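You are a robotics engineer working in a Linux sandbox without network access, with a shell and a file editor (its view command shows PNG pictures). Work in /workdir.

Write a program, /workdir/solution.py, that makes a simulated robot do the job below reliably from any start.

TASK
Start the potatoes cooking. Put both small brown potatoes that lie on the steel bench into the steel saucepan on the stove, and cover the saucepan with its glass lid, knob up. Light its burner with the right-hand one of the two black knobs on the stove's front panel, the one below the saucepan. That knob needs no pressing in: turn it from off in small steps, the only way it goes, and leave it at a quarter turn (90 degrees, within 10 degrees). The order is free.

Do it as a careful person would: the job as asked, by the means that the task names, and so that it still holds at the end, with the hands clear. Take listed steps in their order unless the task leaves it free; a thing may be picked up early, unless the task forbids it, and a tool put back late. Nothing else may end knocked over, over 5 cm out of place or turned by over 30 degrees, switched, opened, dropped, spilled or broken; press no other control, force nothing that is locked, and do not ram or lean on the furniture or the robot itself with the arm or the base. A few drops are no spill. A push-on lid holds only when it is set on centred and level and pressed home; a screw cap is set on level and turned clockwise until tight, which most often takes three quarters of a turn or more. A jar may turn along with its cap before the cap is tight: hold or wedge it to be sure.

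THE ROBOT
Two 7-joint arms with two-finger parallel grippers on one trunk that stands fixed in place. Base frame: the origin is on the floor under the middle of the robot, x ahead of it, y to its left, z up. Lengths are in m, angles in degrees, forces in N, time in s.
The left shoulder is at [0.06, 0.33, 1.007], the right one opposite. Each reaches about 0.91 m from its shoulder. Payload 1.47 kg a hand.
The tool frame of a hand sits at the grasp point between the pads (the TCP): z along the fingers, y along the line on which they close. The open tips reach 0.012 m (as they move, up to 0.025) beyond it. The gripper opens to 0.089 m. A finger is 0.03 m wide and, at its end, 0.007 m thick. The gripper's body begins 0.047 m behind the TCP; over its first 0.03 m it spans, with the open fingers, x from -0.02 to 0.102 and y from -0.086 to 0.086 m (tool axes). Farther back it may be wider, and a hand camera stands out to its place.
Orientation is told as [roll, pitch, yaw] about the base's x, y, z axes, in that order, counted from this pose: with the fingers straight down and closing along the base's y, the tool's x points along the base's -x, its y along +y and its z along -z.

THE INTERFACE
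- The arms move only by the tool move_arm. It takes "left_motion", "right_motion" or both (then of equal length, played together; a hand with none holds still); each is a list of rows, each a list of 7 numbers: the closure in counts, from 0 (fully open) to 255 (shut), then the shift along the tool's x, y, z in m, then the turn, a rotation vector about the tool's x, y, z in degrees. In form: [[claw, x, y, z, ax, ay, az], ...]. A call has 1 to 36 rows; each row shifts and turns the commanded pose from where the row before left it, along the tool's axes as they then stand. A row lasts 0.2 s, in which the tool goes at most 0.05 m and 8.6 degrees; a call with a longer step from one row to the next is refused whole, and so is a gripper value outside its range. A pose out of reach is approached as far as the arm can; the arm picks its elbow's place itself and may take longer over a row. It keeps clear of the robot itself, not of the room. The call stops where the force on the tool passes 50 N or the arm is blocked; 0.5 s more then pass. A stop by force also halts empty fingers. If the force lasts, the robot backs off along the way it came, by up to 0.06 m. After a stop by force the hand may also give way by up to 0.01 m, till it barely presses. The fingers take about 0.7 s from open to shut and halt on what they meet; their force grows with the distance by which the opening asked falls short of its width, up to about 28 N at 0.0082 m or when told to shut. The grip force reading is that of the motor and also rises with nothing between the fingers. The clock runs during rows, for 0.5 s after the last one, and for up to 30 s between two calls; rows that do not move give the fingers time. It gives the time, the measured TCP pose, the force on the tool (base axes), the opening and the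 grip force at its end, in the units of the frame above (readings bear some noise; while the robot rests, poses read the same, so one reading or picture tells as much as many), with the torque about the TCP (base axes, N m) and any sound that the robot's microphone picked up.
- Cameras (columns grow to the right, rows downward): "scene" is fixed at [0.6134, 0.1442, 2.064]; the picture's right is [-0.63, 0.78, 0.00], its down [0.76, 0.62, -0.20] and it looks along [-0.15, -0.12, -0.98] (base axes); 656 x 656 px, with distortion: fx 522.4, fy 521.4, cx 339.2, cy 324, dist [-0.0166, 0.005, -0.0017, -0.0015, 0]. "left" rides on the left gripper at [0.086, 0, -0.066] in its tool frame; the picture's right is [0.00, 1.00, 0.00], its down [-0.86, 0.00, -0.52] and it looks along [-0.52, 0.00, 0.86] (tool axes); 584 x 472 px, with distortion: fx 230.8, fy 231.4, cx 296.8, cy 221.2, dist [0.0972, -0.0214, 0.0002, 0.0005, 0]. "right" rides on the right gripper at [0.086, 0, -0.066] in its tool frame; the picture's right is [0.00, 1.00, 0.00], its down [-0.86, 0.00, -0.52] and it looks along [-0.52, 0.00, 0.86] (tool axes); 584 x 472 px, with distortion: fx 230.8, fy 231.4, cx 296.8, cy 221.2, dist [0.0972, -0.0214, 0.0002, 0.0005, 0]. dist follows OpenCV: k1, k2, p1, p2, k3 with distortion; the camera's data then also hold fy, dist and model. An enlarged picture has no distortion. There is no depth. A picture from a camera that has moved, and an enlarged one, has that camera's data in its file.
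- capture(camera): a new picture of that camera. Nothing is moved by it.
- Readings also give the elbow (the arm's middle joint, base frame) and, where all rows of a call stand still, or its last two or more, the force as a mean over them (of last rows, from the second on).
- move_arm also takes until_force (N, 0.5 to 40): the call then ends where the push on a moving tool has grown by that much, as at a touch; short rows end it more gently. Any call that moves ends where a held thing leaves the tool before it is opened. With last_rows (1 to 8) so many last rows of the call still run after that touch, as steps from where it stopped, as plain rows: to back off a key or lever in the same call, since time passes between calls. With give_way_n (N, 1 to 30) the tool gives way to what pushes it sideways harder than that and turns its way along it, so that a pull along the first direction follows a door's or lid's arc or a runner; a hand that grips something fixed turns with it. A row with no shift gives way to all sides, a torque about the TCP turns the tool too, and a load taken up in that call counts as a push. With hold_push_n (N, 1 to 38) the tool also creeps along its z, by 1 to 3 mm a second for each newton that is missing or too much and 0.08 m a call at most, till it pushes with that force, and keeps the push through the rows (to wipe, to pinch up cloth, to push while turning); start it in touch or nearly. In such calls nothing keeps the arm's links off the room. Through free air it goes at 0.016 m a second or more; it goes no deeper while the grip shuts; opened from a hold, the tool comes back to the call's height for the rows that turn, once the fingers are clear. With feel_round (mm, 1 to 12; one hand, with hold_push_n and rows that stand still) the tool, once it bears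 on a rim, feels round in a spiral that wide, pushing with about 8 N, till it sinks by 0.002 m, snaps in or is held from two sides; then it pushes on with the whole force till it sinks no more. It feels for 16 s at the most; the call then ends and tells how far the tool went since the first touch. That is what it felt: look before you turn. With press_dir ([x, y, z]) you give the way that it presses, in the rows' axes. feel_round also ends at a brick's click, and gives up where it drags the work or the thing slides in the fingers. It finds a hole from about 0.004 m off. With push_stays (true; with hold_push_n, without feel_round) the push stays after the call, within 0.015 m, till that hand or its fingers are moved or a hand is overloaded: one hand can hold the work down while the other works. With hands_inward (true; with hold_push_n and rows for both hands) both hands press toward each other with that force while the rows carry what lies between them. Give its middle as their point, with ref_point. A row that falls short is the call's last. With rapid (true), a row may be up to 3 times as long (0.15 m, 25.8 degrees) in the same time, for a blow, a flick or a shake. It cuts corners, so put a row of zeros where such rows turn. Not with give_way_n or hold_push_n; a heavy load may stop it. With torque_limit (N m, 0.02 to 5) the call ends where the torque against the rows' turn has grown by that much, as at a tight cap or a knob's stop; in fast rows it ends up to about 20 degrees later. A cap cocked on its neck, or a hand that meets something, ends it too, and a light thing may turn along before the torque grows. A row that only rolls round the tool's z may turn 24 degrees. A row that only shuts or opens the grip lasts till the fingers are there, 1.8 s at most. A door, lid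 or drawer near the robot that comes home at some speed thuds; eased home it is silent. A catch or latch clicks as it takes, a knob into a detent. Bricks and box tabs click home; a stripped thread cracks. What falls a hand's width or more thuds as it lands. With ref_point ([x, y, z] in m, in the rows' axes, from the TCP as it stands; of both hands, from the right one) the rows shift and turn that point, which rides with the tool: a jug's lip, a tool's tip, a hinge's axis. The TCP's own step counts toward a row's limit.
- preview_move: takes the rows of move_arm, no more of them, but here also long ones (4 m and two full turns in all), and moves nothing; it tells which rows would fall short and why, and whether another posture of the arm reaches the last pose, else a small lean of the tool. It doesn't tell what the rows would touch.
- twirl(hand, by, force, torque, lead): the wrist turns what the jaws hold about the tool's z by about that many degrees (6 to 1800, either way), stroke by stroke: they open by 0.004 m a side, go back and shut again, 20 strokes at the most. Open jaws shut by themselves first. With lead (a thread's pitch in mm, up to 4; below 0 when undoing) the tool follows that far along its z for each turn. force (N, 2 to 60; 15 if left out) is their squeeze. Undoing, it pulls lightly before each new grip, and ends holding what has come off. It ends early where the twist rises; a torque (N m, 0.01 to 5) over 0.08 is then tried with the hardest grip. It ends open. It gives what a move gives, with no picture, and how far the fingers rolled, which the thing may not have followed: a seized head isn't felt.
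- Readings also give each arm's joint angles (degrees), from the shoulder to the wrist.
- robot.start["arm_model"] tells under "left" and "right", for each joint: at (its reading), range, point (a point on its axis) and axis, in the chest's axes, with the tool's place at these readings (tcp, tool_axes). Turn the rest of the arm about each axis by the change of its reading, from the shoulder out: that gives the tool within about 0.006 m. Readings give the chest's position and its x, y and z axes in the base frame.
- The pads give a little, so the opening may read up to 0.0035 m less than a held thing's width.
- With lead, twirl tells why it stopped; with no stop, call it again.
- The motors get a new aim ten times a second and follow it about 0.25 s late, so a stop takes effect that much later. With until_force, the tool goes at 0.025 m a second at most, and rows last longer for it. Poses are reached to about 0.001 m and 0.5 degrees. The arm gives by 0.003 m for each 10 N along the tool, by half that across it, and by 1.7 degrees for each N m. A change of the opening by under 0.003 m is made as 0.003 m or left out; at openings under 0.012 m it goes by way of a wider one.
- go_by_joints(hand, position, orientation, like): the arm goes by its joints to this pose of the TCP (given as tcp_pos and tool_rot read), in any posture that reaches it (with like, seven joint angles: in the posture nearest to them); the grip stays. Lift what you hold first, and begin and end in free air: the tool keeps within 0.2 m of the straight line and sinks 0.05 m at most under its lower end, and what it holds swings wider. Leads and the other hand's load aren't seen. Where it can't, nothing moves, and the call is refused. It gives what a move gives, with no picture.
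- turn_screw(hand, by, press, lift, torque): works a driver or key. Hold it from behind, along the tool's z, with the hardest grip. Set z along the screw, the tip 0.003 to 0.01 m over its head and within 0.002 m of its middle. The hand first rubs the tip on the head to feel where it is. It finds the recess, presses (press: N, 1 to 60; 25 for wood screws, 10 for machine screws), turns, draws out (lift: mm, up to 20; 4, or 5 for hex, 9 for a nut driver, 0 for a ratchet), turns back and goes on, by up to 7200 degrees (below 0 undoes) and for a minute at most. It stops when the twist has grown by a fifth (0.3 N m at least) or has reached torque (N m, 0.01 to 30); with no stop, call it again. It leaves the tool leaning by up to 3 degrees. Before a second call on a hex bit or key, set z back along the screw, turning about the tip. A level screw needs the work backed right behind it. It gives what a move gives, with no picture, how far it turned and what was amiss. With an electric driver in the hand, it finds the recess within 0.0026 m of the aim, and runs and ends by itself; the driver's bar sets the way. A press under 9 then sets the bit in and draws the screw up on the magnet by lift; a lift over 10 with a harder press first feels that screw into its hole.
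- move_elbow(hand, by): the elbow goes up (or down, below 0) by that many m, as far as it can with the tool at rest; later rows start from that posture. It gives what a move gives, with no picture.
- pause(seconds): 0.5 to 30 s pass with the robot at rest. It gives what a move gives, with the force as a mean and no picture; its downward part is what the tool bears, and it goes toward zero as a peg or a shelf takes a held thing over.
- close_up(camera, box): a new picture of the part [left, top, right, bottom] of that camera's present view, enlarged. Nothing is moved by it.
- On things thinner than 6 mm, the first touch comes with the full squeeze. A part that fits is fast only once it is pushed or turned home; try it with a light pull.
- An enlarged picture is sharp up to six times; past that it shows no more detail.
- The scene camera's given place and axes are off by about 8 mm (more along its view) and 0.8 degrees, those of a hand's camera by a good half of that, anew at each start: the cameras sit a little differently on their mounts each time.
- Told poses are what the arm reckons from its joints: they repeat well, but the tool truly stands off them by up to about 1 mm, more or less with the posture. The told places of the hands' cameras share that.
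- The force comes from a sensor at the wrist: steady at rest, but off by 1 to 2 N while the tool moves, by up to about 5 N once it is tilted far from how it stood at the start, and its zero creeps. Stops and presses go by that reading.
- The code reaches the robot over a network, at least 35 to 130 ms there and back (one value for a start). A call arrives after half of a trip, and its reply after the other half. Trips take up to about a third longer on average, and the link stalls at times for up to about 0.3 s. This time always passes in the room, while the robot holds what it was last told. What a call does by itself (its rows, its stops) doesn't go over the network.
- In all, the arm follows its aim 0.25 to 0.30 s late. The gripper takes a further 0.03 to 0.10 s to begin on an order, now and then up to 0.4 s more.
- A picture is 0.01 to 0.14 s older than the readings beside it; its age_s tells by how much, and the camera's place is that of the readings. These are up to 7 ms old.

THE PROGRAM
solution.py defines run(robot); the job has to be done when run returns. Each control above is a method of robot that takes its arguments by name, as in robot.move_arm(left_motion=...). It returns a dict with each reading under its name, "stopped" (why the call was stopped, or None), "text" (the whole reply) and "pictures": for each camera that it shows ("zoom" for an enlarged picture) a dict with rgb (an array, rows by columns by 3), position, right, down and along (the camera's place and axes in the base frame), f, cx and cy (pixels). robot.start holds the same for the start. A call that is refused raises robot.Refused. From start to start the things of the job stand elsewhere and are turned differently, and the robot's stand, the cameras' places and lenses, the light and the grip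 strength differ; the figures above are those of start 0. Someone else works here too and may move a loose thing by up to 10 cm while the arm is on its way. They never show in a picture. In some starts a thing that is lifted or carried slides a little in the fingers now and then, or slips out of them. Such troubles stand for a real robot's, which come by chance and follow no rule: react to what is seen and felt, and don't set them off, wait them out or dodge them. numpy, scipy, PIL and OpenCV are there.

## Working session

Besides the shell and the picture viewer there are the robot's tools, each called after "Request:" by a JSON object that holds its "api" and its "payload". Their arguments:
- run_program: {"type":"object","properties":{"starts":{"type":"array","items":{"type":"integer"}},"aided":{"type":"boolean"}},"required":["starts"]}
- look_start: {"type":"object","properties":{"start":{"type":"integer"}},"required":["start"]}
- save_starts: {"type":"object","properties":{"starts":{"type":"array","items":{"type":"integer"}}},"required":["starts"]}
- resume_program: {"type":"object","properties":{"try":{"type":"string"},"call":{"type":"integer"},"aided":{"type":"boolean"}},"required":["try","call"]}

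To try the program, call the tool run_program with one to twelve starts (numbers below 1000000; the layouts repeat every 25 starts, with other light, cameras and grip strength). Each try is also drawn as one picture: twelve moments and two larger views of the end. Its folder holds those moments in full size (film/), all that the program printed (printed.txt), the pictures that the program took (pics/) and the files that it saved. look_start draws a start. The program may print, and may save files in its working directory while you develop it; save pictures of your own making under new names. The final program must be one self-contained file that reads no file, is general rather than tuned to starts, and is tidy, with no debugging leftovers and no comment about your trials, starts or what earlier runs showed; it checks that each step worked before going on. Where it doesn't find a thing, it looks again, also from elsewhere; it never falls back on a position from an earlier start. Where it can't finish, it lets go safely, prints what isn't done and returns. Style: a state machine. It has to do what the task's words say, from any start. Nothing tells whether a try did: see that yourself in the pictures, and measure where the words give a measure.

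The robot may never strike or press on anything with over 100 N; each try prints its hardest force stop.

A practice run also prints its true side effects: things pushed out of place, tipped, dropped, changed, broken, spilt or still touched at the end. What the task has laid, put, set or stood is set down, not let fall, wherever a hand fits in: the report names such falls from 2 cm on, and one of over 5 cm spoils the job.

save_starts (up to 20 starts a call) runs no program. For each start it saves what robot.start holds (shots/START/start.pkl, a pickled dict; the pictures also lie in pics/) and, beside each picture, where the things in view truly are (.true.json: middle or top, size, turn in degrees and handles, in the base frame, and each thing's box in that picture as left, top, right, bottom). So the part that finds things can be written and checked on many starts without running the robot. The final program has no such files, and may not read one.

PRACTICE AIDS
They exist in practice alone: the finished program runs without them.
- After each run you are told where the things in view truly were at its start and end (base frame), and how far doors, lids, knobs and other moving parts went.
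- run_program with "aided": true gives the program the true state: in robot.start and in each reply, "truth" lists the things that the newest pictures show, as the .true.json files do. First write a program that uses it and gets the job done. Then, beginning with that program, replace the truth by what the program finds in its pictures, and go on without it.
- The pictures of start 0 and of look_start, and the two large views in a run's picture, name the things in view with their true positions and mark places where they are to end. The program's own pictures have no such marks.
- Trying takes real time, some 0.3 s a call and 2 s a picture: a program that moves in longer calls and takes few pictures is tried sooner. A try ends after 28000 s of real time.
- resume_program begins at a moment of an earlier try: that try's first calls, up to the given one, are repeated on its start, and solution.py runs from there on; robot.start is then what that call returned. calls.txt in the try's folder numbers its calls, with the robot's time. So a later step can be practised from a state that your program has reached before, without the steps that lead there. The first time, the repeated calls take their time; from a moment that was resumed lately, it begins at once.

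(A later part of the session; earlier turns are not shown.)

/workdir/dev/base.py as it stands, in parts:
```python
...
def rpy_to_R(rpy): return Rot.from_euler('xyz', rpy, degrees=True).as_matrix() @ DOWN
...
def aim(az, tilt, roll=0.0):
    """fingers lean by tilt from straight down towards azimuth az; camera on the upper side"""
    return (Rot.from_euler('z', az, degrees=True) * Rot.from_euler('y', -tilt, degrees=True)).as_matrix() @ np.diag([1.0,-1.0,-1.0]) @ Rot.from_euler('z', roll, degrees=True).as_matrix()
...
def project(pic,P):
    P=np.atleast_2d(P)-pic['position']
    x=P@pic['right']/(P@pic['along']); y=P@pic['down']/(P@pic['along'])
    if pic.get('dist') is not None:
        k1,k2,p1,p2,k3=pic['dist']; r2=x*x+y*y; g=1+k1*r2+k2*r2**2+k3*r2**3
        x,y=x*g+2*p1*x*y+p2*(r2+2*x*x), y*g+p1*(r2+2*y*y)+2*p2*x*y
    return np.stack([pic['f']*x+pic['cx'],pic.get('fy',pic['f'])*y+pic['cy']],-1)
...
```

View /workdir/v/a.png

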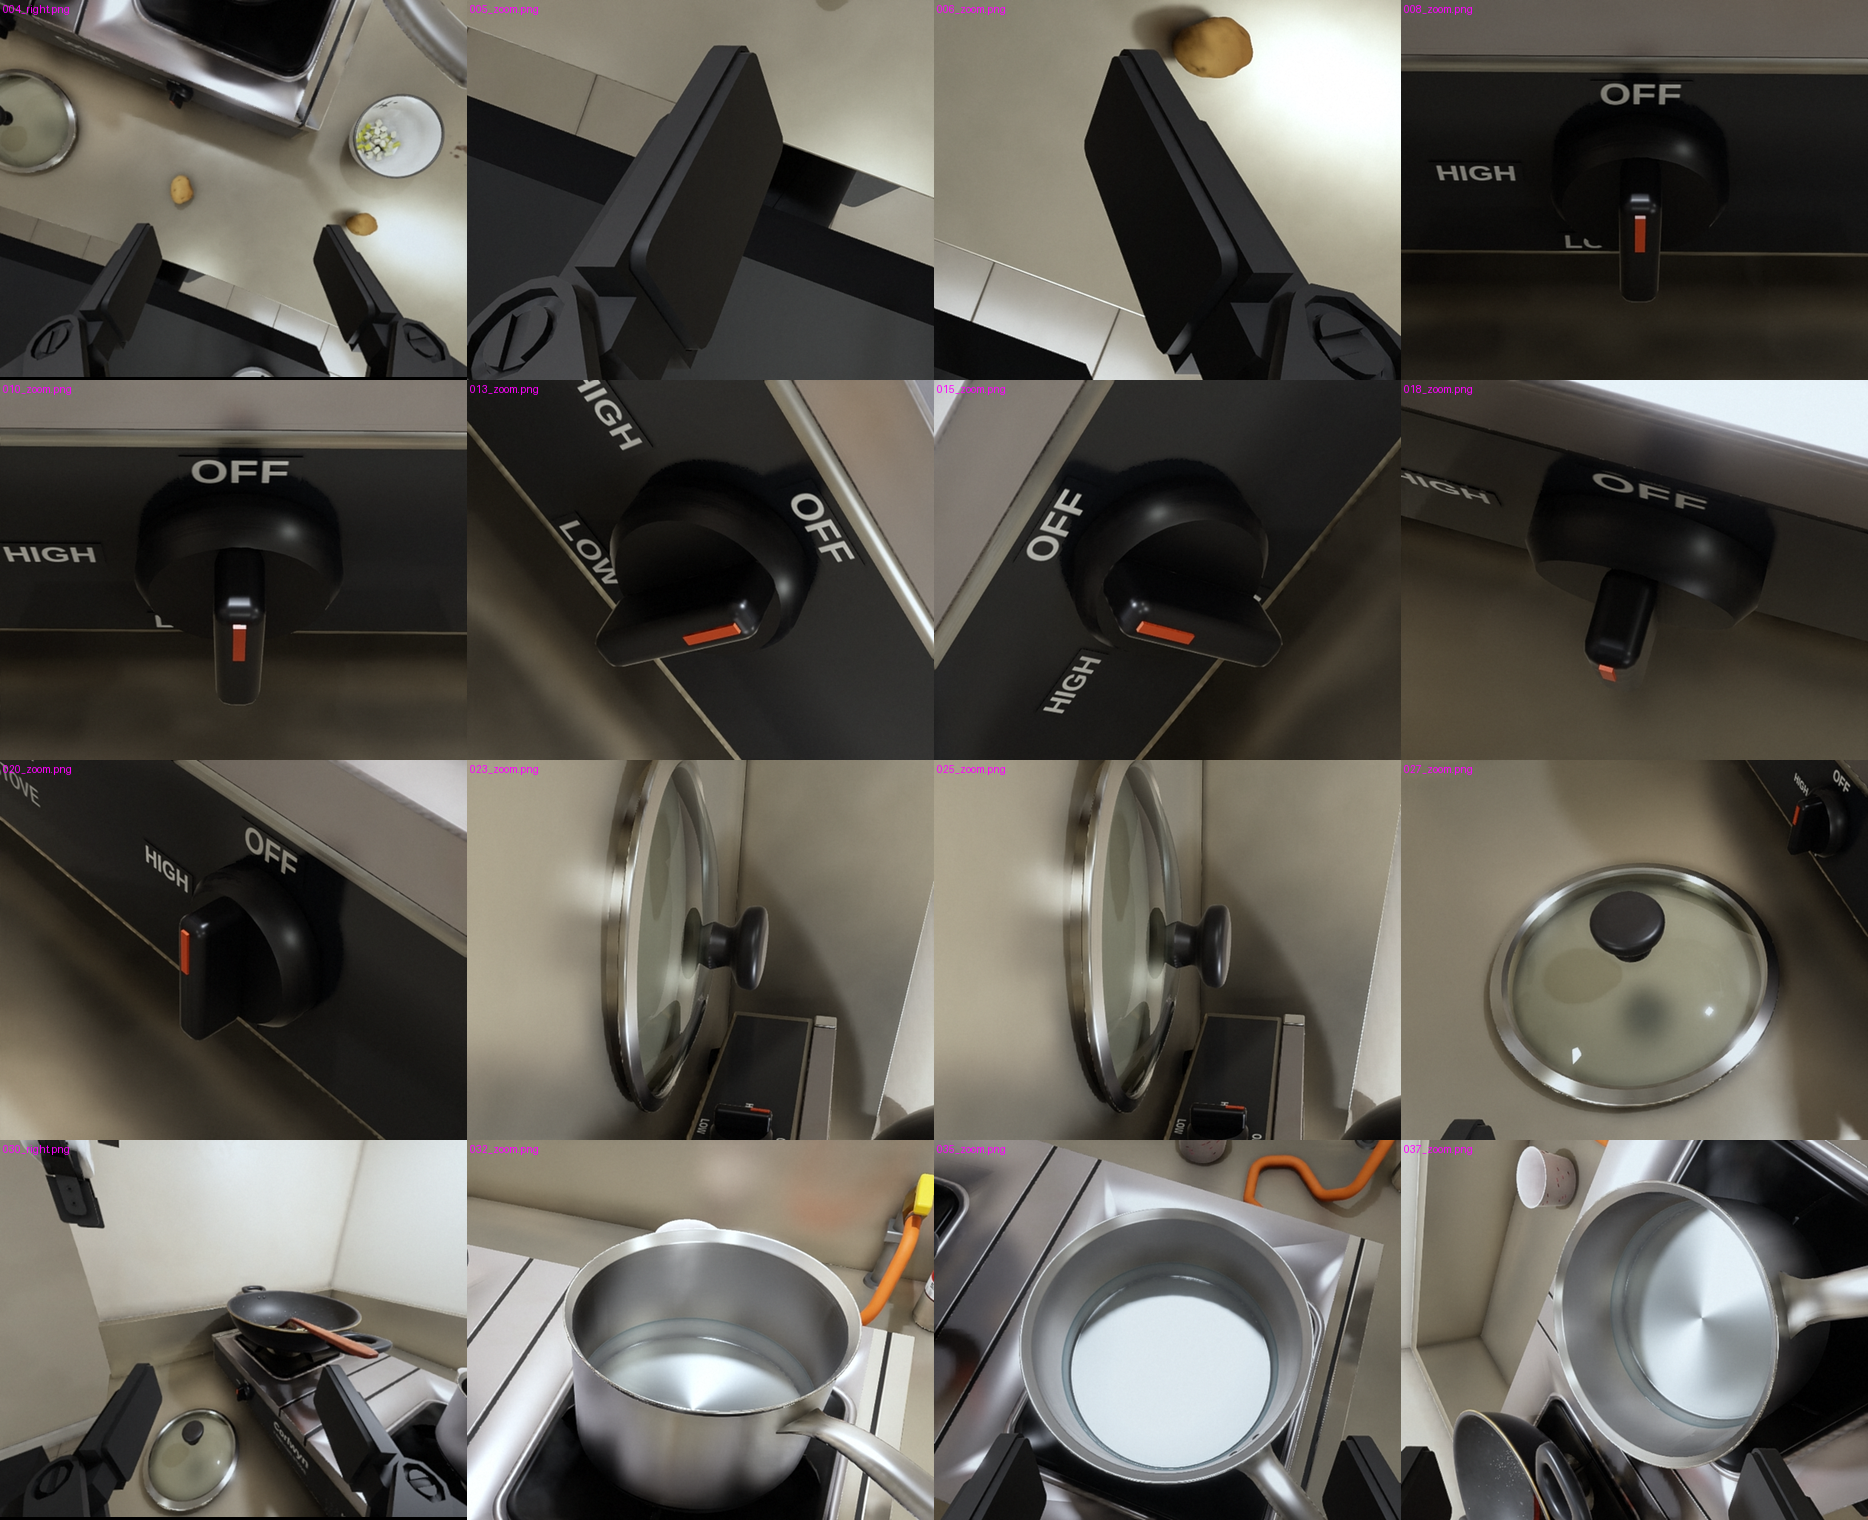

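```bash
cd /workdir; cat > dev/m3.py <<'E'
exec(open('dev/base.py').read())
from PIL import Image
from scipy.optimize import least_squares
L=pickle.load(open('runs/005_start3/log.pkl','rb'))
def fix(pic,x):
    A=np.array([pic['right'],pic['down'],pic['along']]).T
    B=A@Rot.from_rotvec(x[3:6]).as_matrix()
    return dict(pic,position=pic['position']+A@x[:3],right=B[:,0],down=B[:,1],along=B[:,2])
obs=[]
for tag,cam,pic,st in L:
    if tag!='knob': continue
    im=pic['rgb'].astype(float)
    red=(im[...,0]-im[...,1]>50)&(im[...,0]>100)
    n,lab,stt,cen=cv2.connectedComponentsWithStats(red.astype(np.uint8))
    k=1+np.argmax(stt[1:,4]); 
    obs.append((pic,0,cen[k],stt[k,4]))
    # texts
    for j,P in ((1,[0.587,0,0.861]),(2,[0.587,0.04,0.832])):
        u=project(pic,np.array(P))[0]
        w=((im.min(2)>110)).astype(np.uint8)
        w2=cv2.morphologyEx(w,cv2.MORPH_CLOSE,np.ones((11,11)))
        n,lab,stt,cen2=cv2.connectedComponentsWithStats(w2)
        c=[(np.linalg.norm(cen2[i]-u),i) for i in range(1,n) if 500<stt[i,4]<6000]
        if c:
            d,i=min(c); ys,xs=np.nonzero((lab==i)&(w>0))
            if xs.min()>0 and d<70: obs.append((pic,j,np.array([xs.mean(),ys.mean()]),stt[i,4]))
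def res(x):
    r=[]
    for pic,j,uv,a in obs:
        r+=list((project(fix(pic,x),x[6+3*j:9+3*j])[0]-uv)/pic['f']*0.15/0.0003)
    r+=list(x[:3]/0.004)+list(x[3:6]/0.007)+[(x[7]-0)/0.0005]
    return np.array(r)
x0=np.r_[np.zeros(6),0.555,0,0.842,0.587,0,0.861,0.587,0.04,0.832]
s=least_squares(res,x0,loss='soft_l1'); X=s.x
if __name__=='__main__':
  print(X[:3],np.degrees(X[3:6]),X[6:].reshape(3,3)); print(res(X).round(1)); print([(o[1],o[3]) for o in obs])
  cov=np.linalg.inv(s.jac.T@s.jac); print(np.sqrt(np.diag(cov)))
E
python3 dev/m3.py
```

```text
[ 0.0002 -0.0019  0.0077] [-0.0396 -0.1834  0.0649] [[ 0.5569 -0.0003  0.8435]
 [ 0.5824  0.      0.8591]
 [ 0.582   0.0378  0.8332]]
[ 0.2 -1.2 -0.3 -0.2  3.4 -0.3  0.1  0.2 -0.2 -0.1  0.9  0.6 -0.3 -0.2  0.3  0.2 -0.3 -2.2  0.1  0.1 -0.2  0.2 -0.9  0.5  0.  -0.2 -0.9  0.   0.2  1.2 -0.1
  0.1  0.1 -0.5  1.9 -0.1 -0.5  0.2 -0.6]
[(0, np.int32(497)), (1, np.int32(1456)), (2, np.int32(1114)), (0, np.int32(578)), (1, np.int32(2011)), (2, np.int32(1373)), (0, np.int32(857)), (1, np.int32(2204)), (2, np.int32(2112)), (0, np.int32(987)), (1, np.int32(2242)), (2, np.int32(1521)), (0, np.int32(278)), (0, np.int32(516)), (1, np.int32(1096)), (2, np.int32(799))]
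[0.0007 0.0008 0.0015 0.0043 0.004  0.0064 0.0005 0.0002 0.0003 0.0006 0.0002 0.0004 0.0008 0.0006 0.0005]
```

```bash
cd /workdir; cat > dev/m4.py <<'E'
__name__='x'
exec(open('dev/m3.py').read())
def rect(pic,o,a,b,ra,rb,res,g=0.01,gamma=0.6):
    A=np.arange(ra[0],ra[1],res);B=np.arange(rb[0],rb[1],res)
    P=o+A[None,:,None]*a+B[:,None,None]*b
    uv=project(pic,P.reshape(-1,3)).reshape(len(B),len(A),2).astype(np.float32)
    im=cv2.remap(np.ascontiguousarray(pic['rgb']),uv[...,0],uv[...,1],cv2.INTER_CUBIC)
    im=(255*(im/255.)**gamma).astype(np.uint8)
    ov=im.copy()
    for x in np.arange(np.ceil(ra[0]/g)*g,ra[1],g):
        u=int(round((x-ra[0])/res)); cv2.line(ov,(u,0),(u,im.shape[0]),(0,200,255),1); cv2.putText(im,'%d'%round(x*1000),(u+1,10),0,.35,(255,0,0))
    for x in np.arange(np.ceil(rb[0]/g)*g,rb[1],g):
        u=int(round((x-rb[0])/res)); cv2.line(ov,(0,u),(im.shape[1],u),(0,200,255),1); cv2.putText(im,'%d'%round(x*1000),(1,u-1),0,.35,(255,0,0))
    return cv2.addWeighted(im,.65,ov,.35,0)
def grid(ims,cols,name='v/a.png'):
    w=max(i.shape[1] for i in ims);h=max(i.shape[0] for i in ims)
    M=Image.new('RGB',(w*cols,h*((len(ims)+cols-1)//cols)))
    for k,i in enumerate(ims): M.paste(Image.fromarray(i),((k%cols)*w,(k//cols)*h))
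    M.save(name)
ex,ey,ez=np.eye(3)
E
cat > dev/m5.py <<'E'
exec(open('dev/m4.py').read())
ims=[]
for i,sg in ((1,-1),(2,1)):
    tag,cam,pic,st=L[i]; pic=fix(pic,X)
    p=np.array(st['right_tcp_pos']);R=rpy_to_R(st['right_tool_rot'])
    ims.append(rect(pic,p+R[:,1]*sg*0.0444,R[:,0],R[:,2],(-0.025,0.03),(-0.035,0.025),0.000125,0.005))
    ims.append(rect(pic,p+R[:,0]*0.016,R[:,1]*sg,R[:,2],(0.025,0.08),(-0.035,0.025),0.000125,0.005))
k=np.array([0.575,0,0.832])
ims.append(rect(fix(L[7][2],X),k,ex,ey,(-0.03,0.025),(-0.03,0.03),0.000125,0.005))
ims.append(rect(fix(L[4][2],X),k-[0.0178,0,0],-ey,-ez,(-0.027,0.028),(-0.03,0.03),0.000125,0.005))
ims.append(rect(fix(L[8][2],X),k-[0,0.005,0],ex,-ez,(-0.03,0.025),(-0.03,0.03),0.000125,0.005))
pic=fix(L[9][2],X); lid=np.array([0.44,0.254,0.78]); d=lid-pic['position']; d[2]=0; d/=np.linalg.norm(d); print(pic['position'])
ims.append(rect(pic,lid,np.cross(d,ez),-ez,(-0.03,0.1),(-0.07,0.03),0.0003,0.01))
grid(ims,4)
E
python3 dev/m5.py
```

```text
[ 0.3311 -0.0791  0.8665]
```

View /workdir/v/a.png

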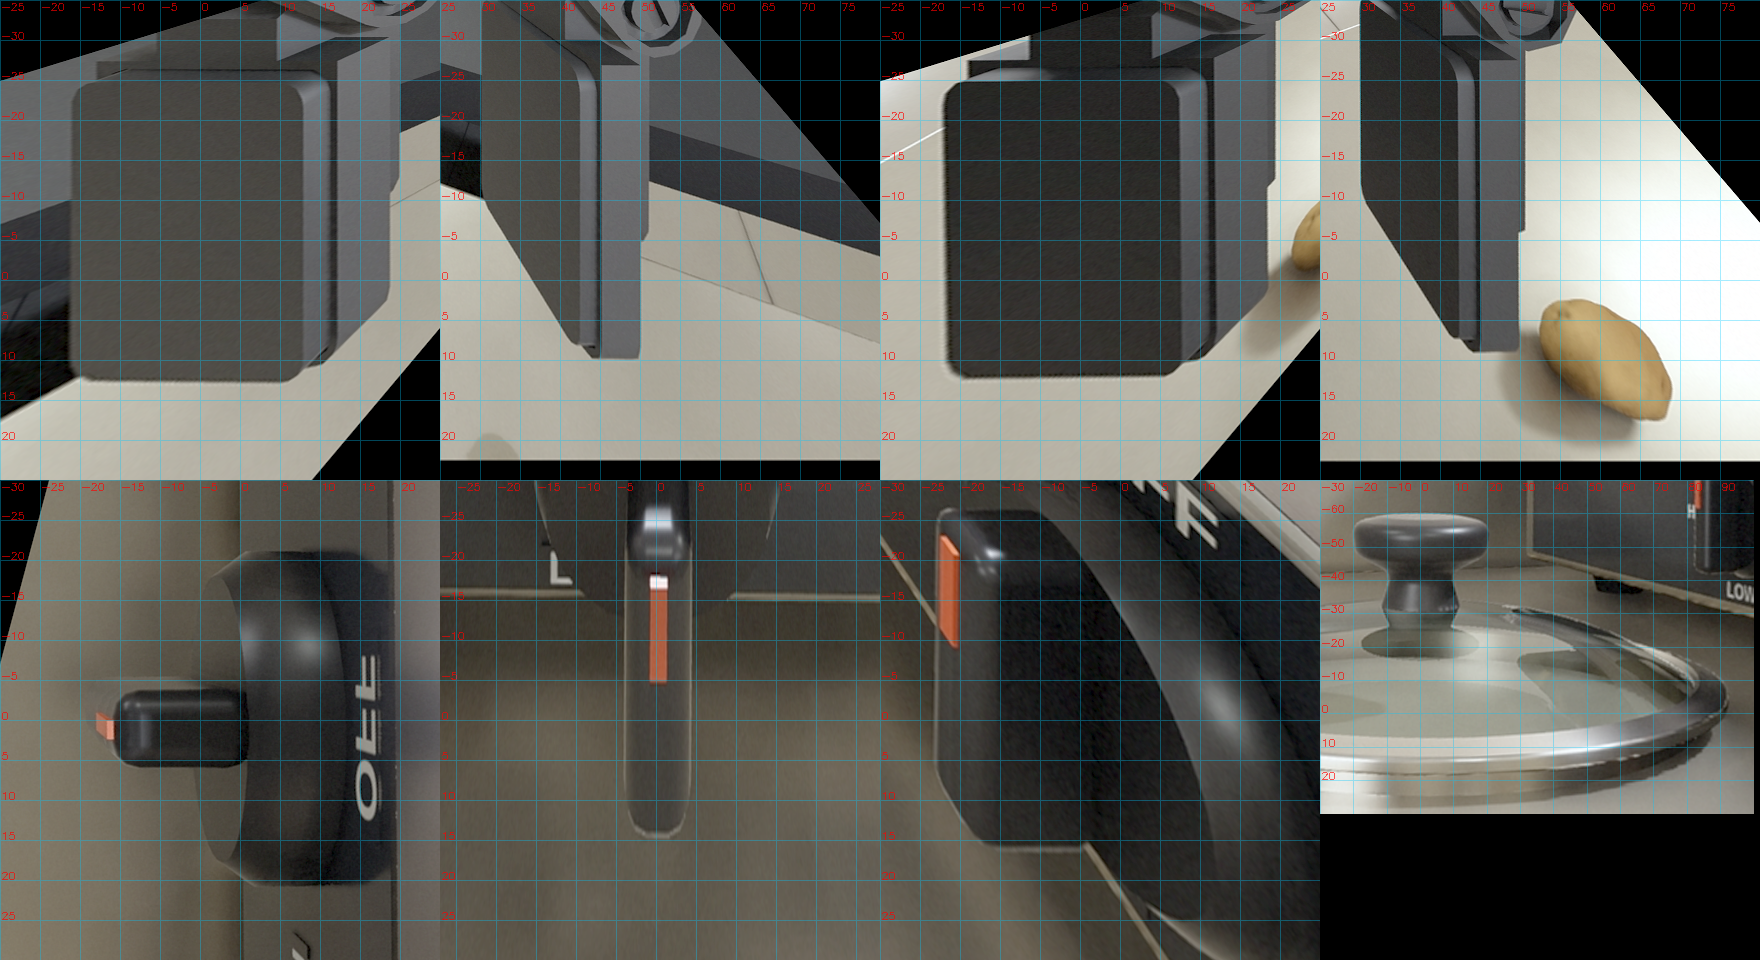

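```bash
cd /workdir; cat > dev/m6.py <<'E'
exec(open('dev/m4.py').read())
X[2]-=0.0015
ims=[]
pan=np.array([0.75,-0.056,0])
pics=[fix(l[2],X) for l in L if l[0]=='pan']
th=np.linspace(0,2*np.pi,180,endpoint=False)
def samp(pic,P):
    uv=project(pic,P.reshape(-1,3)).astype(np.float32).reshape(-1,P.shape[-2],2)
    return cv2.remap(pic['rgb'].astype(np.float32).mean(2),uv[...,0],uv[...,1],cv2.INTER_LINEAR).reshape(P.shape[:-1])
rs=np.arange(0.06,0.095,0.00025); zs=np.arange(0.91,1.015,0.0005)
S=np.zeros((len(pics),len(zs),len(rs)-2))
for k,pic in enumerate(pics):
  for i,z in enumerate(zs):
    P=pan+np.stack([rs[:,None]*np.cos(th),rs[:,None]*np.sin(th),z+0*rs[:,None]*th],-1)
    I=samp(pic,P); S[k,i]=np.tanh(np.abs(I[2:]-I[:-2])/25).mean(1)
for k in range(3): ims.append(cv2.applyColorMap(cv2.resize((np.clip(S[k]*400,0,255)).astype(np.uint8)[::-1],None,fx=3,fy=3),cv2.COLORMAP_JET)[...,::-1])
from scipy.ndimage import maximum_filter
T=S.mean(0); m=(maximum_filter(T,9)==T)&(T>0.25)
for i,j in zip(*np.nonzero(m)): print(round(zs[i],4),round(rs[j+1],4),T[i,j].round(2))
ims.append(rect(pics[1],np.array([0.75,-0.056,1.003]),-ey,-ex,(-0.11,0.11),(-0.11,0.11),0.0004,0.02,1))
ims.append(rect(fix(L[0][2],X),np.array([0.575,0,0.866]),-ey,-ex,(-0.3,0.45),(-0.2,0.3),0.001,0.05,1))
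ims.append(rect(fix(L[0][2],X),np.array([0.582,0,0.78]),-ey,-ez,(-0.3,0.3),(-0.15,0.05),0.001,0.02,1))
grid(ims,3)
E
python3 dev/m6.py
```

```text
0.9315 0.0813 0.3
0.936 0.0813 0.29
1.001 0.0898 0.3
1.0035 0.0855 0.32
1.005 0.0828 0.36
1.01 0.088 0.53
1.0145 0.0835 0.26
```

View /workdir/v/a.png

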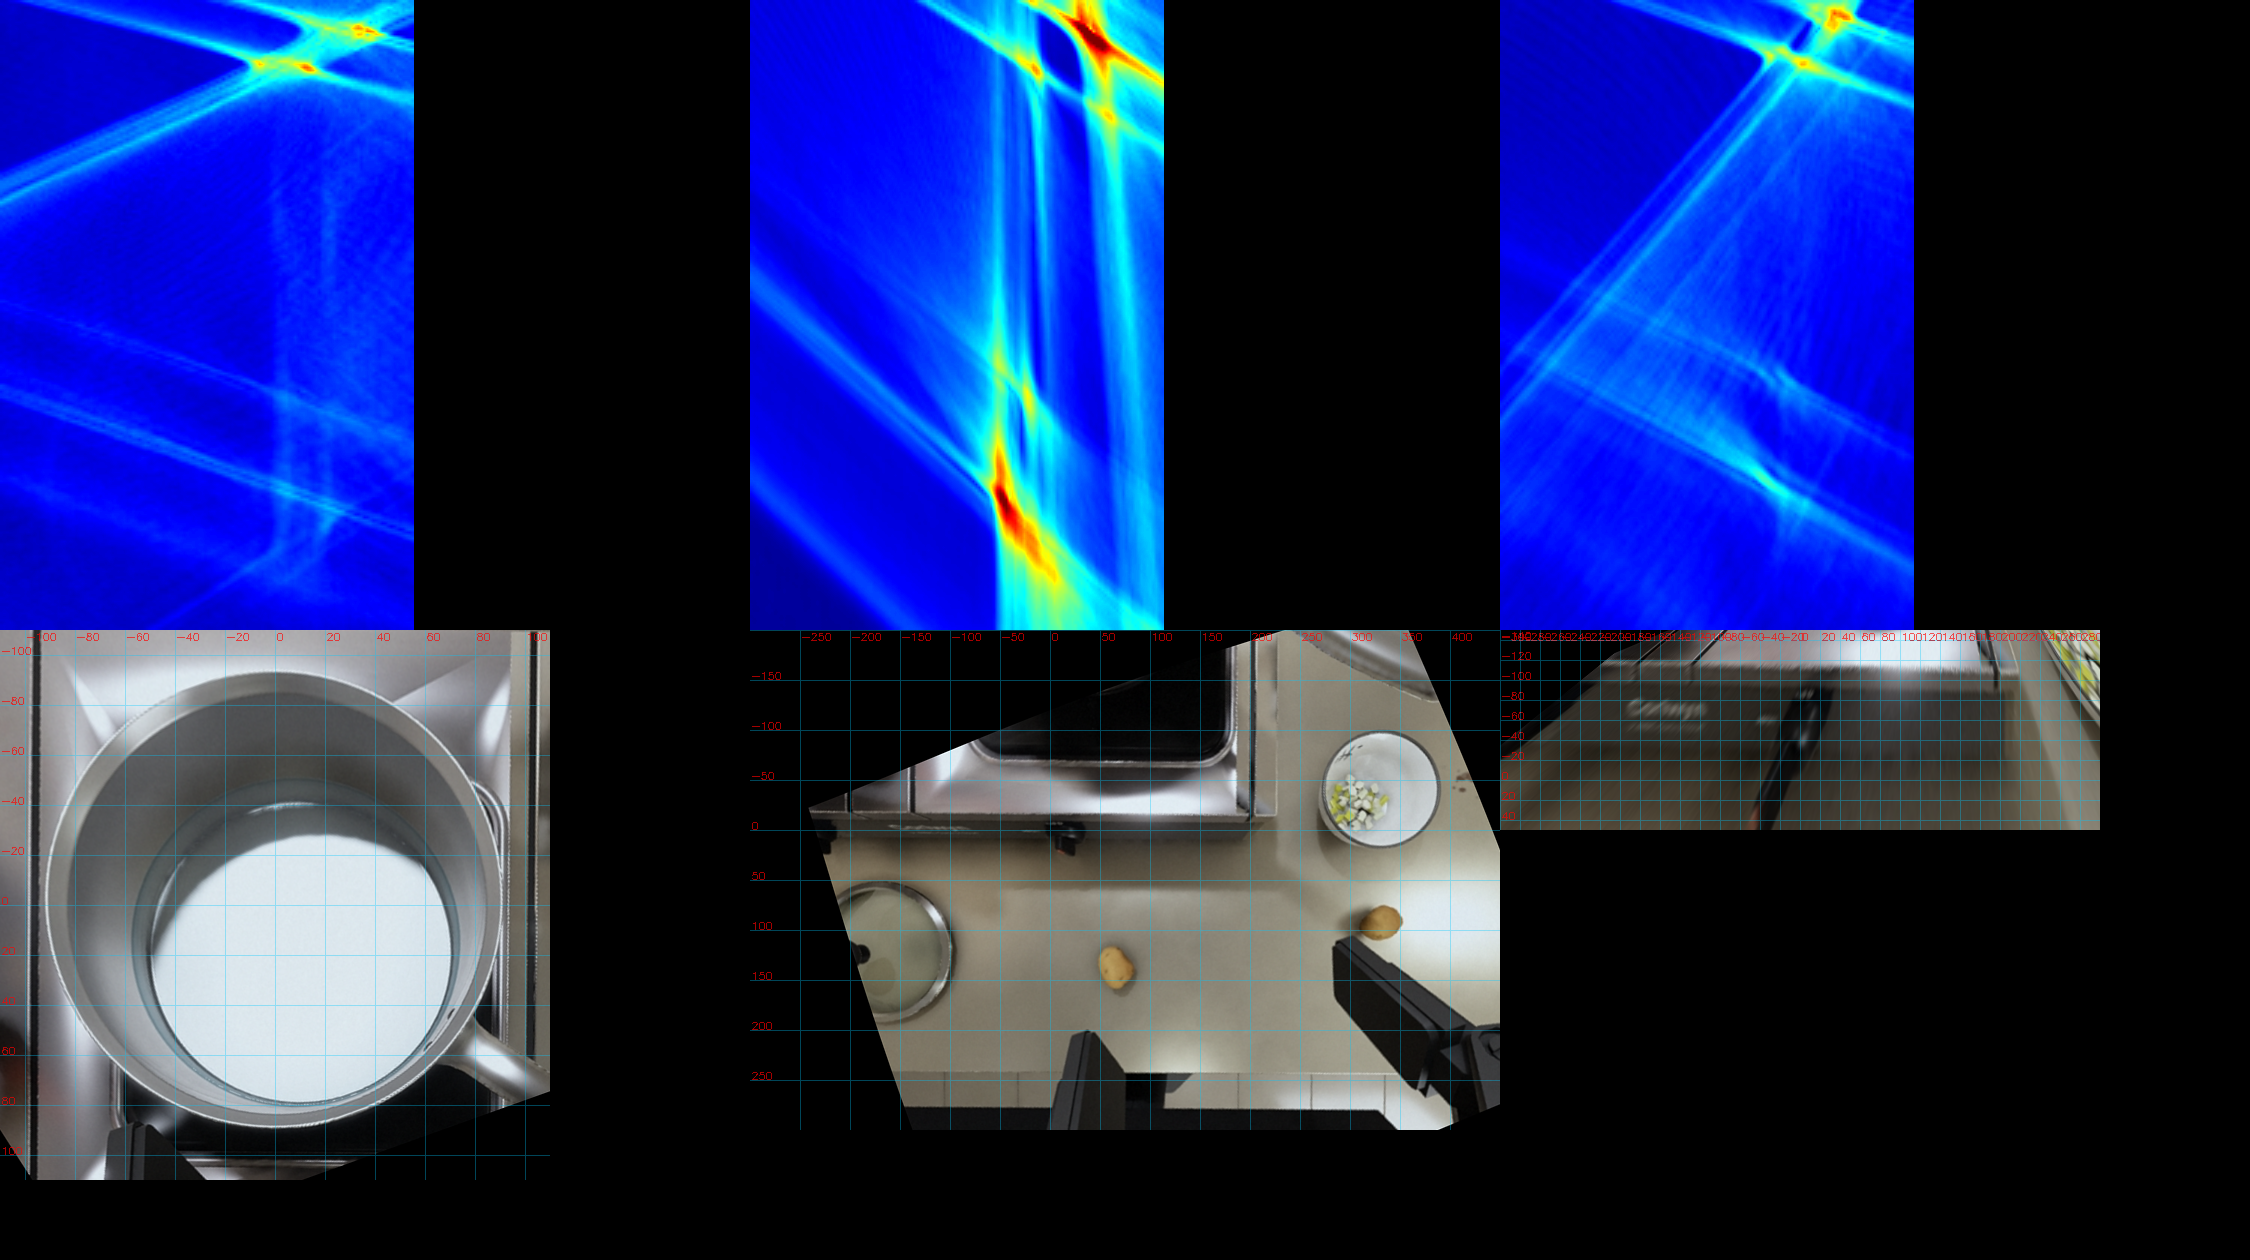

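```bash
cd /workdir; cat > dev/geo.py <<'E'
def finger_tip(width):
    swing=np.arcsin((width/2-0.009)/0.055)
    return 0.055*np.cos(swing)-0.030, swing
def hand_points(width):
    tip,swing=finger_tip(width); h=width/2
    ky,kz=0.035+0.057*np.sin(swing+0.40),-0.091+0.057*np.cos(swing+0.40)
    lines=[]
    for sx in(-1,1):
      for sy in(-1,1):
        finger=[(.016,h,tip),(.016,h+.007,tip),(.016,h+.008,tip-.038),(.012,h+.02,tip-.043),(.008,ky,kz),(.008,.04,-.095)]
        lines.append(np.array(finger)*(sx,sy,1))
      lines.append(np.array([(-.02,.048,-.047),(-.022,.05,-.1),(-.02,.044,-.147),(-.02,.04,-.19)])*(1,sx,1))
      lines.append(np.array([(.028,.048,-.047),(.028,.05,-.1),(.025,.044,-.147),(.02,.04,-.19)])*(1,sx,1))
      lines.append(np.array([(-.02,.017,-.047),(-.03,.017,-.08),(-.056,.017,-.08),(-.056,.017,-.115),(-.038,.017,-.147),(-.038,.017,-.19)])*(1,sx,1))
      lines.append(np.array([(.028,.014,-.047),(.035,.014,-.11),(.072,.014,-.078),(.092,.014,-.062),(.108,.014,-.082),(.088,.014,-.1),(.038,.014,-.13)])*(1,sx,1))
    return np.vstack([np.linspace(a,b,int(np.linalg.norm(b-a)/0.008)+2) for l in lines for a,b in zip(l,l[1:])])
E
cat > dev/m7.py <<'E'
exec(open('dev/base.py').read()); exec(open('dev/geo.py').read())
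H=np.vstack([hand_points(0.037),hand_points(0.05)]); print(H.shape)
def ring(P,c,r0,r1,z0,z1):
    rho=np.hypot(P[...,0]-c[0],P[...,1]-c[1]); a=np.maximum(r0-rho,rho-r1); b=np.maximum(z0-P[...,2],P[...,2]-z1)
    return np.hypot(np.maximum(a,0),np.maximum(b,0))+np.minimum(np.maximum(a,b),0)
S=np.array([0.06,-0.33,1.007])
for pan in ([0.8,-0.006],[0.75,-0.056],[0.7,-0.106]):
  pan=np.array(pan); az0=np.degrees(np.arctan2(pan[1]-S[1],pan[0]-S[0]))
  for gap in (0.008,0.014):
   for roll in (0,30,45,60,90,-90):
    best=[]
    for tilt in range(10,55,3):
      R=aim(az0,tilt,roll); e=R[:,2].copy(); e[2]=0; e/=np.linalg.norm(e); n=np.array([-e[1],e[0],0])
      low=np.linalg.norm(R[2]*[0.0255,0.02,0.016])
      for u in np.arange(-0.01,0.056,0.003):
        for v in (0,):
          c=np.r_[pan,0.922+gap+low]+u*e+v*n
          p=c-R[:,2]*0.010
          w=p-R[:,2]*0.247; d=w-S; dz=d@R[:,2]; dist=np.hypot(dz,np.sqrt(d@d-dz*dz)-0.076)
          if dist>0.635: continue
          P=p+H@R.T
          cl=min(ring(P,pan,0.081,0.089,0.9,1.0095).min(),0.081-np.hypot(u,v)-0.024)
          best.append((round(cl,4),tilt,round(u,3),round(dist,3),round(P[:,2].min()-0.922,4)))
    print(pan,gap,'roll',roll,[tuple(map(float,b)) for b in sorted(best)[::-1][:2]])
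E
python3 dev/m7.py
```

```text
(668, 3)
[ 0.8   -0.006] 0.008 roll 0 [(0.0022, 43.0, 0.05, 0.632, 0.0077), (0.0011, 46.0, 0.053, 0.627, 0.0081)]
[ 0.8   -0.006] 0.008 roll 30 [(-0.0, 43.0, 0.047, 0.629, -0.0013), (-0.0001, 40.0, 0.044, 0.635, -0.001)]
[ 0.8   -0.006] 0.008 roll 45 [(0.0021, 40.0, 0.044, 0.635, -0.0043), (0.0017, 40.0, 0.041, 0.632, -0.0043)]
[ 0.8   -0.006] 0.008 roll 60 [(0.002, 40.0, 0.041, 0.632, -0.0061), (0.0017, 40.0, 0.038, 0.629, -0.0061)]
[ 0.8   -0.006] 0.008 roll 90 [(-0.0005, 34.0, 0.023, 0.634, -0.003), (-0.0023, 34.0, 0.02, 0.631, -0.003)]
[ 0.8   -0.006] 0.008 roll -90 [(-0.0005, 34.0, 0.023, 0.634, -0.003), (-0.0023, 34.0, 0.02, 0.631, -0.003)]
[ 0.8   -0.006] 0.014 roll 0 [(0.003, 43.0, 0.05, 0.633, 0.0137), (0.002, 40.0, 0.041, 0.633, 0.0133)]
[ 0.8   -0.006] 0.014 roll 30 [(0.0014, 40.0, 0.041, 0.633, 0.005), (0.0002, 37.0, 0.032, 0.634, 0.0053)]
[ 0.8   -0.006] 0.014 roll 45 [(0.0033, 40.0, 0.041, 0.633, 0.0017), (0.0029, 40.0, 0.038, 0.63, 0.0017)]
[ 0.8   -0.006] 0.014 roll 60 [(0.0045, 40.0, 0.041, 0.633, -0.0001), (0.0032, 37.0, 0.032, 0.634, 0.0006)]
[ 0.8   -0.006] 0.014 roll 90 [(0.0011, 34.0, 0.023, 0.635, 0.003), (0.001, 34.0, 0.02, 0.632, 0.003)]
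[ 0.8   -0.006] 0.014 roll -90 [(0.0011, 34.0, 0.023, 0.635, 0.003), (0.001, 34.0, 0.02, 0.632, 0.003)]
[ 0.75  -0.056] 0.008 roll 0 [(0.009, 25.0, 0.023, 0.605, 0.0065), (0.0089, 28.0, 0.029, 0.599, 0.0065)]
[ 0.75  -0.056] 0.008 roll 30 [(0.0099, 28.0, 0.029, 0.598, 0.001), (0.0097, 25.0, 0.026, 0.608, 0.0017)]
[ 0.75  -0.056] 0.008 roll 45 [(0.0126, 25.0, 0.026, 0.608, -0.0003), (0.0123, 25.0, 0.029, 0.61, -0.0003)]
[ 0.75  -0.056] 0.008 roll 60 [(0.0147, 25.0, 0.026, 0.607, -0.0014), (0.0143, 25.0, 0.029, 0.61, -0.0014)]
[ 0.75  -0.056] 0.008 roll 90 [(0.0061, 16.0, 0.011, 0.632, 0.0034), (0.0055, 16.0, 0.014, 0.634, 0.0034)]
[ 0.75  -0.056] 0.008 roll -90 [(0.0061, 16.0, 0.011, 0.632, 0.0034), (0.0055, 16.0, 0.014, 0.634, 0.0034)]
[ 0.75  -0.056] 0.014 roll 0 [(0.0091, 28.0, 0.026, 0.597, 0.0125), (0.009, 25.0, 0.023, 0.606, 0.0125)]
[ 0.75  -0.056] 0.014 roll 30 [(0.012, 28.0, 0.032, 0.603, 0.007), (0.0116, 25.0, 0.029, 0.612, 0.0077)]
[ 0.75  -0.056] 0.014 roll 45 [(0.0143, 25.0, 0.029, 0.612, 0.0057), (0.0137, 22.0, 0.026, 0.622, 0.0067)]
[ 0.75  -0.056] 0.014 roll 60 [(0.0159, 22.0, 0.026, 0.621, 0.0058), (0.015, 19.0, 0.023, 0.632, 0.0071)]
[ 0.75  -0.056] 0.014 roll 90 [(0.0083, 19.0, 0.014, 0.623, 0.0081), (0.0082, 19.0, 0.017, 0.626, 0.0081)]
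[ 0.75  -0.056] 0.014 roll -90 [(0.0083, 19.0, 0.014, 0.623, 0.0081), (0.0082, 19.0, 0.017, 0.626, 0.0081)]
[ 0.7   -0.106] 0.008 roll 0 [(0.009, 25.0, 0.023, 0.542, 0.0065), (0.0089, 28.0, 0.029, 0.536, 0.0065)]
[ 0.7   -0.106] 0.008 roll 30 [(0.0099, 28.0, 0.029, 0.536, 0.001), (0.0097, 25.0, 0.026, 0.545, 0.0017)]
[ 0.7   -0.106] 0.008 roll 45 [(0.0126, 25.0, 0.026, 0.545, -0.0003), (0.0123, 25.0, 0.029, 0.548, -0.0003)]
[ 0.7   -0.106] 0.008 roll 60 [(0.0147, 25.0, 0.026, 0.545, -0.0014), (0.0143, 25.0, 0.029, 0.548, -0.0014)]
[ 0.7   -0.106] 0.008 roll 90 [(0.007, 10.0, 0.008, 0.594, 0.0057), (0.0067, 10.0, 0.011, 0.597, 0.0057)]
[ 0.7   -0.106] 0.008 roll -90 [(0.007, 10.0, 0.008, 0.594, 0.0057), (0.0067, 10.0, 0.011, 0.597, 0.0057)]
[ 0.7   -0.106] 0.014 roll 0 [(0.0091, 28.0, 0.026, 0.535, 0.0125), (0.009, 25.0, 0.023, 0.544, 0.0125)]
[ 0.7   -0.106] 0.014 roll 30 [(0.012, 28.0, 0.032, 0.54, 0.007), (0.0116, 25.0, 0.029, 0.55, 0.0077)]
[ 0.7   -0.106] 0.014 roll 45 [(0.0143, 25.0, 0.029, 0.55, 0.0057), (0.0137, 22.0, 0.026, 0.56, 0.0067)]
[ 0.7   -0.106] 0.014 roll 60 [(0.0159, 22.0, 0.026, 0.559, 0.0058), (0.015, 19.0, 0.023, 0.57, 0.0071)]
[ 0.7   -0.106] 0.014 roll 90 [(0.0115, 10.0, 0.014, 0.602, 0.0117), (0.0112, 10.0, 0.011, 0.599, 0.0117)]
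[ 0.7   -0.106] 0.014 roll -90 [(0.0115, 10.0, 0.014, 0.602, 0.0117), (0.0112, 10.0, 0.011, 0.599, 0.0117)]
```

```bash
cd /workdir; cat > dev/t_cal.py <<'E'
exec(open('dev/base.py').read())
import glob,json,time
from PIL import Image
class View:
    def __init__(self, picture, shift=(0, 0, 0)):
        self.rgb = np.ascontiguousarray(picture["rgb"])
        self.grey = np.log(cv2.GaussianBlur(self.rgb.mean(2, dtype=np.float32), (0, 0), 0.7) + 12)
        self.axes = np.array([picture["right"], picture["down"], picture["along"]], float)
        self.origin = np.array(picture["position"]) + np.array(shift) @ self.axes
        self.focal = np.array([picture["f"], picture.get("fy", picture["f"])])
        self.middle = np.array([picture["cx"], picture["cy"]])
        self.dist = np.array(picture.get("dist", np.zeros(5)), float)
    def project(self, points):
        local = (points - self.origin) @ self.axes.T
        depth = np.maximum(local[..., 2], 1e-3)
        x, y = local[..., 0] / depth, local[..., 1] / depth
        k1, k2, p1, p2, k3 = self.dist
        r2 = np.minimum(x * x + y * y, 4.0)
        gain = 1 + r2 * (k1 + r2 * (k2 + r2 * k3))
        bent = np.stack([x * gain + 2 * p1 * x * y + p2 * (r2 + 2 * x * x), y * gain + p1 * (r2 + 2 * y * y) + 2 * p2 * x * y], -1)
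        return bent * self.focal + self.middle
    def sample(self, image, points):
        uv = self.project(points).astype(np.float32).reshape(-1, points.shape[-2], 2)
        out = cv2.remap(image, uv, None, cv2.INTER_LINEAR, borderMode=cv2.BORDER_CONSTANT, borderValue=[np.nan]*4)
        return out.reshape(points.shape[:-1] + image.shape[2:])
def lattice(centre, span, step):
    axes = [c + np.arange(-round(s / step), round(s / step) + 1) * step for c, s in zip(centre, span)]
    return np.stack(np.meshgrid(*axes, indexing="ij"), -1).reshape(-1, len(centre))
def outline(par=np.zeros(4)):
    E=[((0.016,0.0514+par[0],-0.003),(0.016,0.0514+par[0],0.009),(0,1,0)),
       ((0.016,0.0525+par[1],-0.024),(0.016,0.0525+par[1],-0.008),(0,1,0)),
       ((-0.012,0.0444,0.0122+par[2]),(0.012,0.0444,0.0122+par[2]),(0,0,1)),
       ((-0.0147+par[3],0.0444,-0.022),(-0.0147+par[3],0.0444,0.009),(-2,0,0)),
       ((0.016,0.047,0.011+par[2]),(0.016,0.051,0.011+par[2]),(0,0,1))]
    P=np.vstack([np.linspace(a,b,8)*(1,s,1) for a,b,n in E for s in(-1,1)])
    N=np.vstack([np.tile(n,(8,1))*(1,s,1) for a,b,n in E for s in(-1,1)])
    return P,N
def calibrate(view,p,R,par=np.zeros(4)):
    P,N=outline(par); P=p+P@R.T; N=N@R.T
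    c=np.zeros(3)
    for span,step in((0.012,0.0015),(0.002,0.0005),(0.0006,0.0002)):
        C=lattice(c,[span]*3,step); Q=P-(C@view.axes)[:,None]; d=max(step,0.0005)
        s=np.nan_to_num(np.tanh((view.sample(view.grey,Q+N*d)-view.sample(view.grey,Q-N*d))*1.5)).mean(1)
        c=C[s.argmax()]
    return c,s.max()
if __name__=='__main__':
  out=[];ims=[]
  for f in sorted(glob.glob('shots/*/start.pkl'),key=lambda s:int(s.split('/')[1])):
    d=pickle.load(open(f,'rb'))
    for h in('left','right'):
        v=View(d['pictures'][h]); p=np.array(d[h+'_tcp_pos']);R=rpy_to_R(d[h+'_tool_rot'])
        c,s=calibrate(v,p,R); v2=View(d['pictures'][h],c)
        out.append(np.r_[c,s]); print(f,h,(c*1000).round(1),round(s,2))
        im=cv2.resize(v.rgb,None,fx=2,fy=2,interpolation=cv2.INTER_CUBIC)
        for u in v2.project(p+outline()[0]@R.T): cv2.circle(im,tuple(((u+.25)*2).round().astype(int)),1,(255,0,0),-1)
        ims.append(im[480:880,220:980])
  out=np.array(out); print(out.mean(0),out.std(0))
  o=np.argsort(out[:,3])
  Image.fromarray(np.vstack([np.hstack([ims[i] for i in o[k:k+2]]) for k in (0,2,30)])).save('v/a.png')
E
time python3 dev/t_cal.py | awk '{printf "%s%s", $0, (NR%3?" | ":"\n")}' | sed 's/shots.//g; s/.start.pkl//g'
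```

```text
0 left [-2.5  4.2  3.8] 0.42 | 0 right [ 1.2 -5.5 -0.2] 0.71 | 1 left [ 4.2 -0.8 -5. ] 0.48
1 right [0.  4.7 2.8] 0.65 | 2 left [ 1.5 -3.   9.7] 0.55 | 2 right [-2.   0.5  4.5] 0.61
3 left [ 0.  -2.  -2.5] 0.47 | 3 right [ 0.2 -3.7  6.8] 0.62 | 4 left [ 3.  -3.5  2.2] 0.45
4 right [ 4.5 -3.   0. ] 0.49 | 5 left [-2.2 -7.4  0.9] 0.5 | 5 right [ 3.5  1.2 -5. ] 0.52
6 left [ 3.7 -1.5 -3.5] 0.38 | 6 right [ 1.7 -2.9 -5.3] 0.54 | 7 left [-1.   4.2  5.3] 0.42
7 right [-1.7 -3.  -3.3] 0.67 | 8 left [ 0.5  0.5 -4. ] 0.43 | 8 right [-0.5 -4.   5. ] 0.74
9 left [-1.3  3.9  2.3] 0.31 | 9 right [-2.5 -5.8  1.6] 0.62 | 10 left [-4.5  0.7  4.7] 0.47
10 right [4.7 4.2 6.2] 0.59 | 11 left [ 1.2 -3.2  2.2] 0.47 | 11 right [2.8 4.  2.5] 0.58
12 left [-0.5  1.  -2.5] 0.36 | 12 right [ 2.8 -0.3  6.9] 0.71 | 13 left [ 0.8 -1.5 -5.5] 0.43
13 right [-0.7 -0.5  0.5] 0.59 | 14 left [ 3.3 -2.   0.7] 0.39 | 14 right [ 0.8 -2.5 -0.3] 0.74
25 left [-10.   -3.    3.7] 0.47 | 25 right [ 0.  -3.   0.7] 0.76 | 26 left [3.  1.2 2.8] 0.45
26 right [ 0.3 -1.2  3.4] 0.52 | 27 left [-1.3 -1.8  4.3] 0.59 | 27 right [0.8 1.5 1.2] 0.69
28 left [ 3.5 -5.5 -0.3] 0.48 | 28 right [-1.3 -2.3  9.8] 0.54 | 29 left [ 0.5 -1.3  2.5] 0.39
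29 right [ 5.  3. -5.] 0.6 | 30 left [-2.  2.  2.] 0.42 | 30 right [-1.3  3.5 -2.7] 0.66
31 left [ 1.  -1.8  6.5] 0.54 | 31 right [-6.3 -1.5 -1.3] 0.57 | 32 left [ 4.8 -3.5  1.7] 0.68
32 right [-2.7 -0.2  3. ] 0.71 | 33 left [ 3.8  4.7 -7.5] 0.43 | 33 right [ 1.2 -1.3  0.6] 0.61
34 left [-0.5  0.7 -0.5] 0.45 | 34 right [0.8 0.2 2.9] 0.69 | 35 left [ 3.7  1.5 -8. ] 0.5
35 right [-4.5 -1.5  3.5] 0.57 | 36 left [ 0.3 -2.5  6. ] 0.49 | 36 right [-0.3  3.5 -2.8] 0.64
37 left [ 3.8  0.5 -1.3] 0.47 | 37 right [ 3.2 -6.2 -2.5] 0.61 | 38 left [-2.8 -6.2  6.5] 0.5
38 right [ 3.2 -1.7  6.5] 0.7 | 39 left [ 1.5 -4.2  3.7] 0.6 | 39 right [ 4.  -0.8  0. ] 0.68
[ 0.0005 -0.0009  0.0012  0.549 ] [0.0029 0.003  0.0041 0.1088] | 
real	0m13.643s
user	0m9.749s
sys	0m4.620s
```

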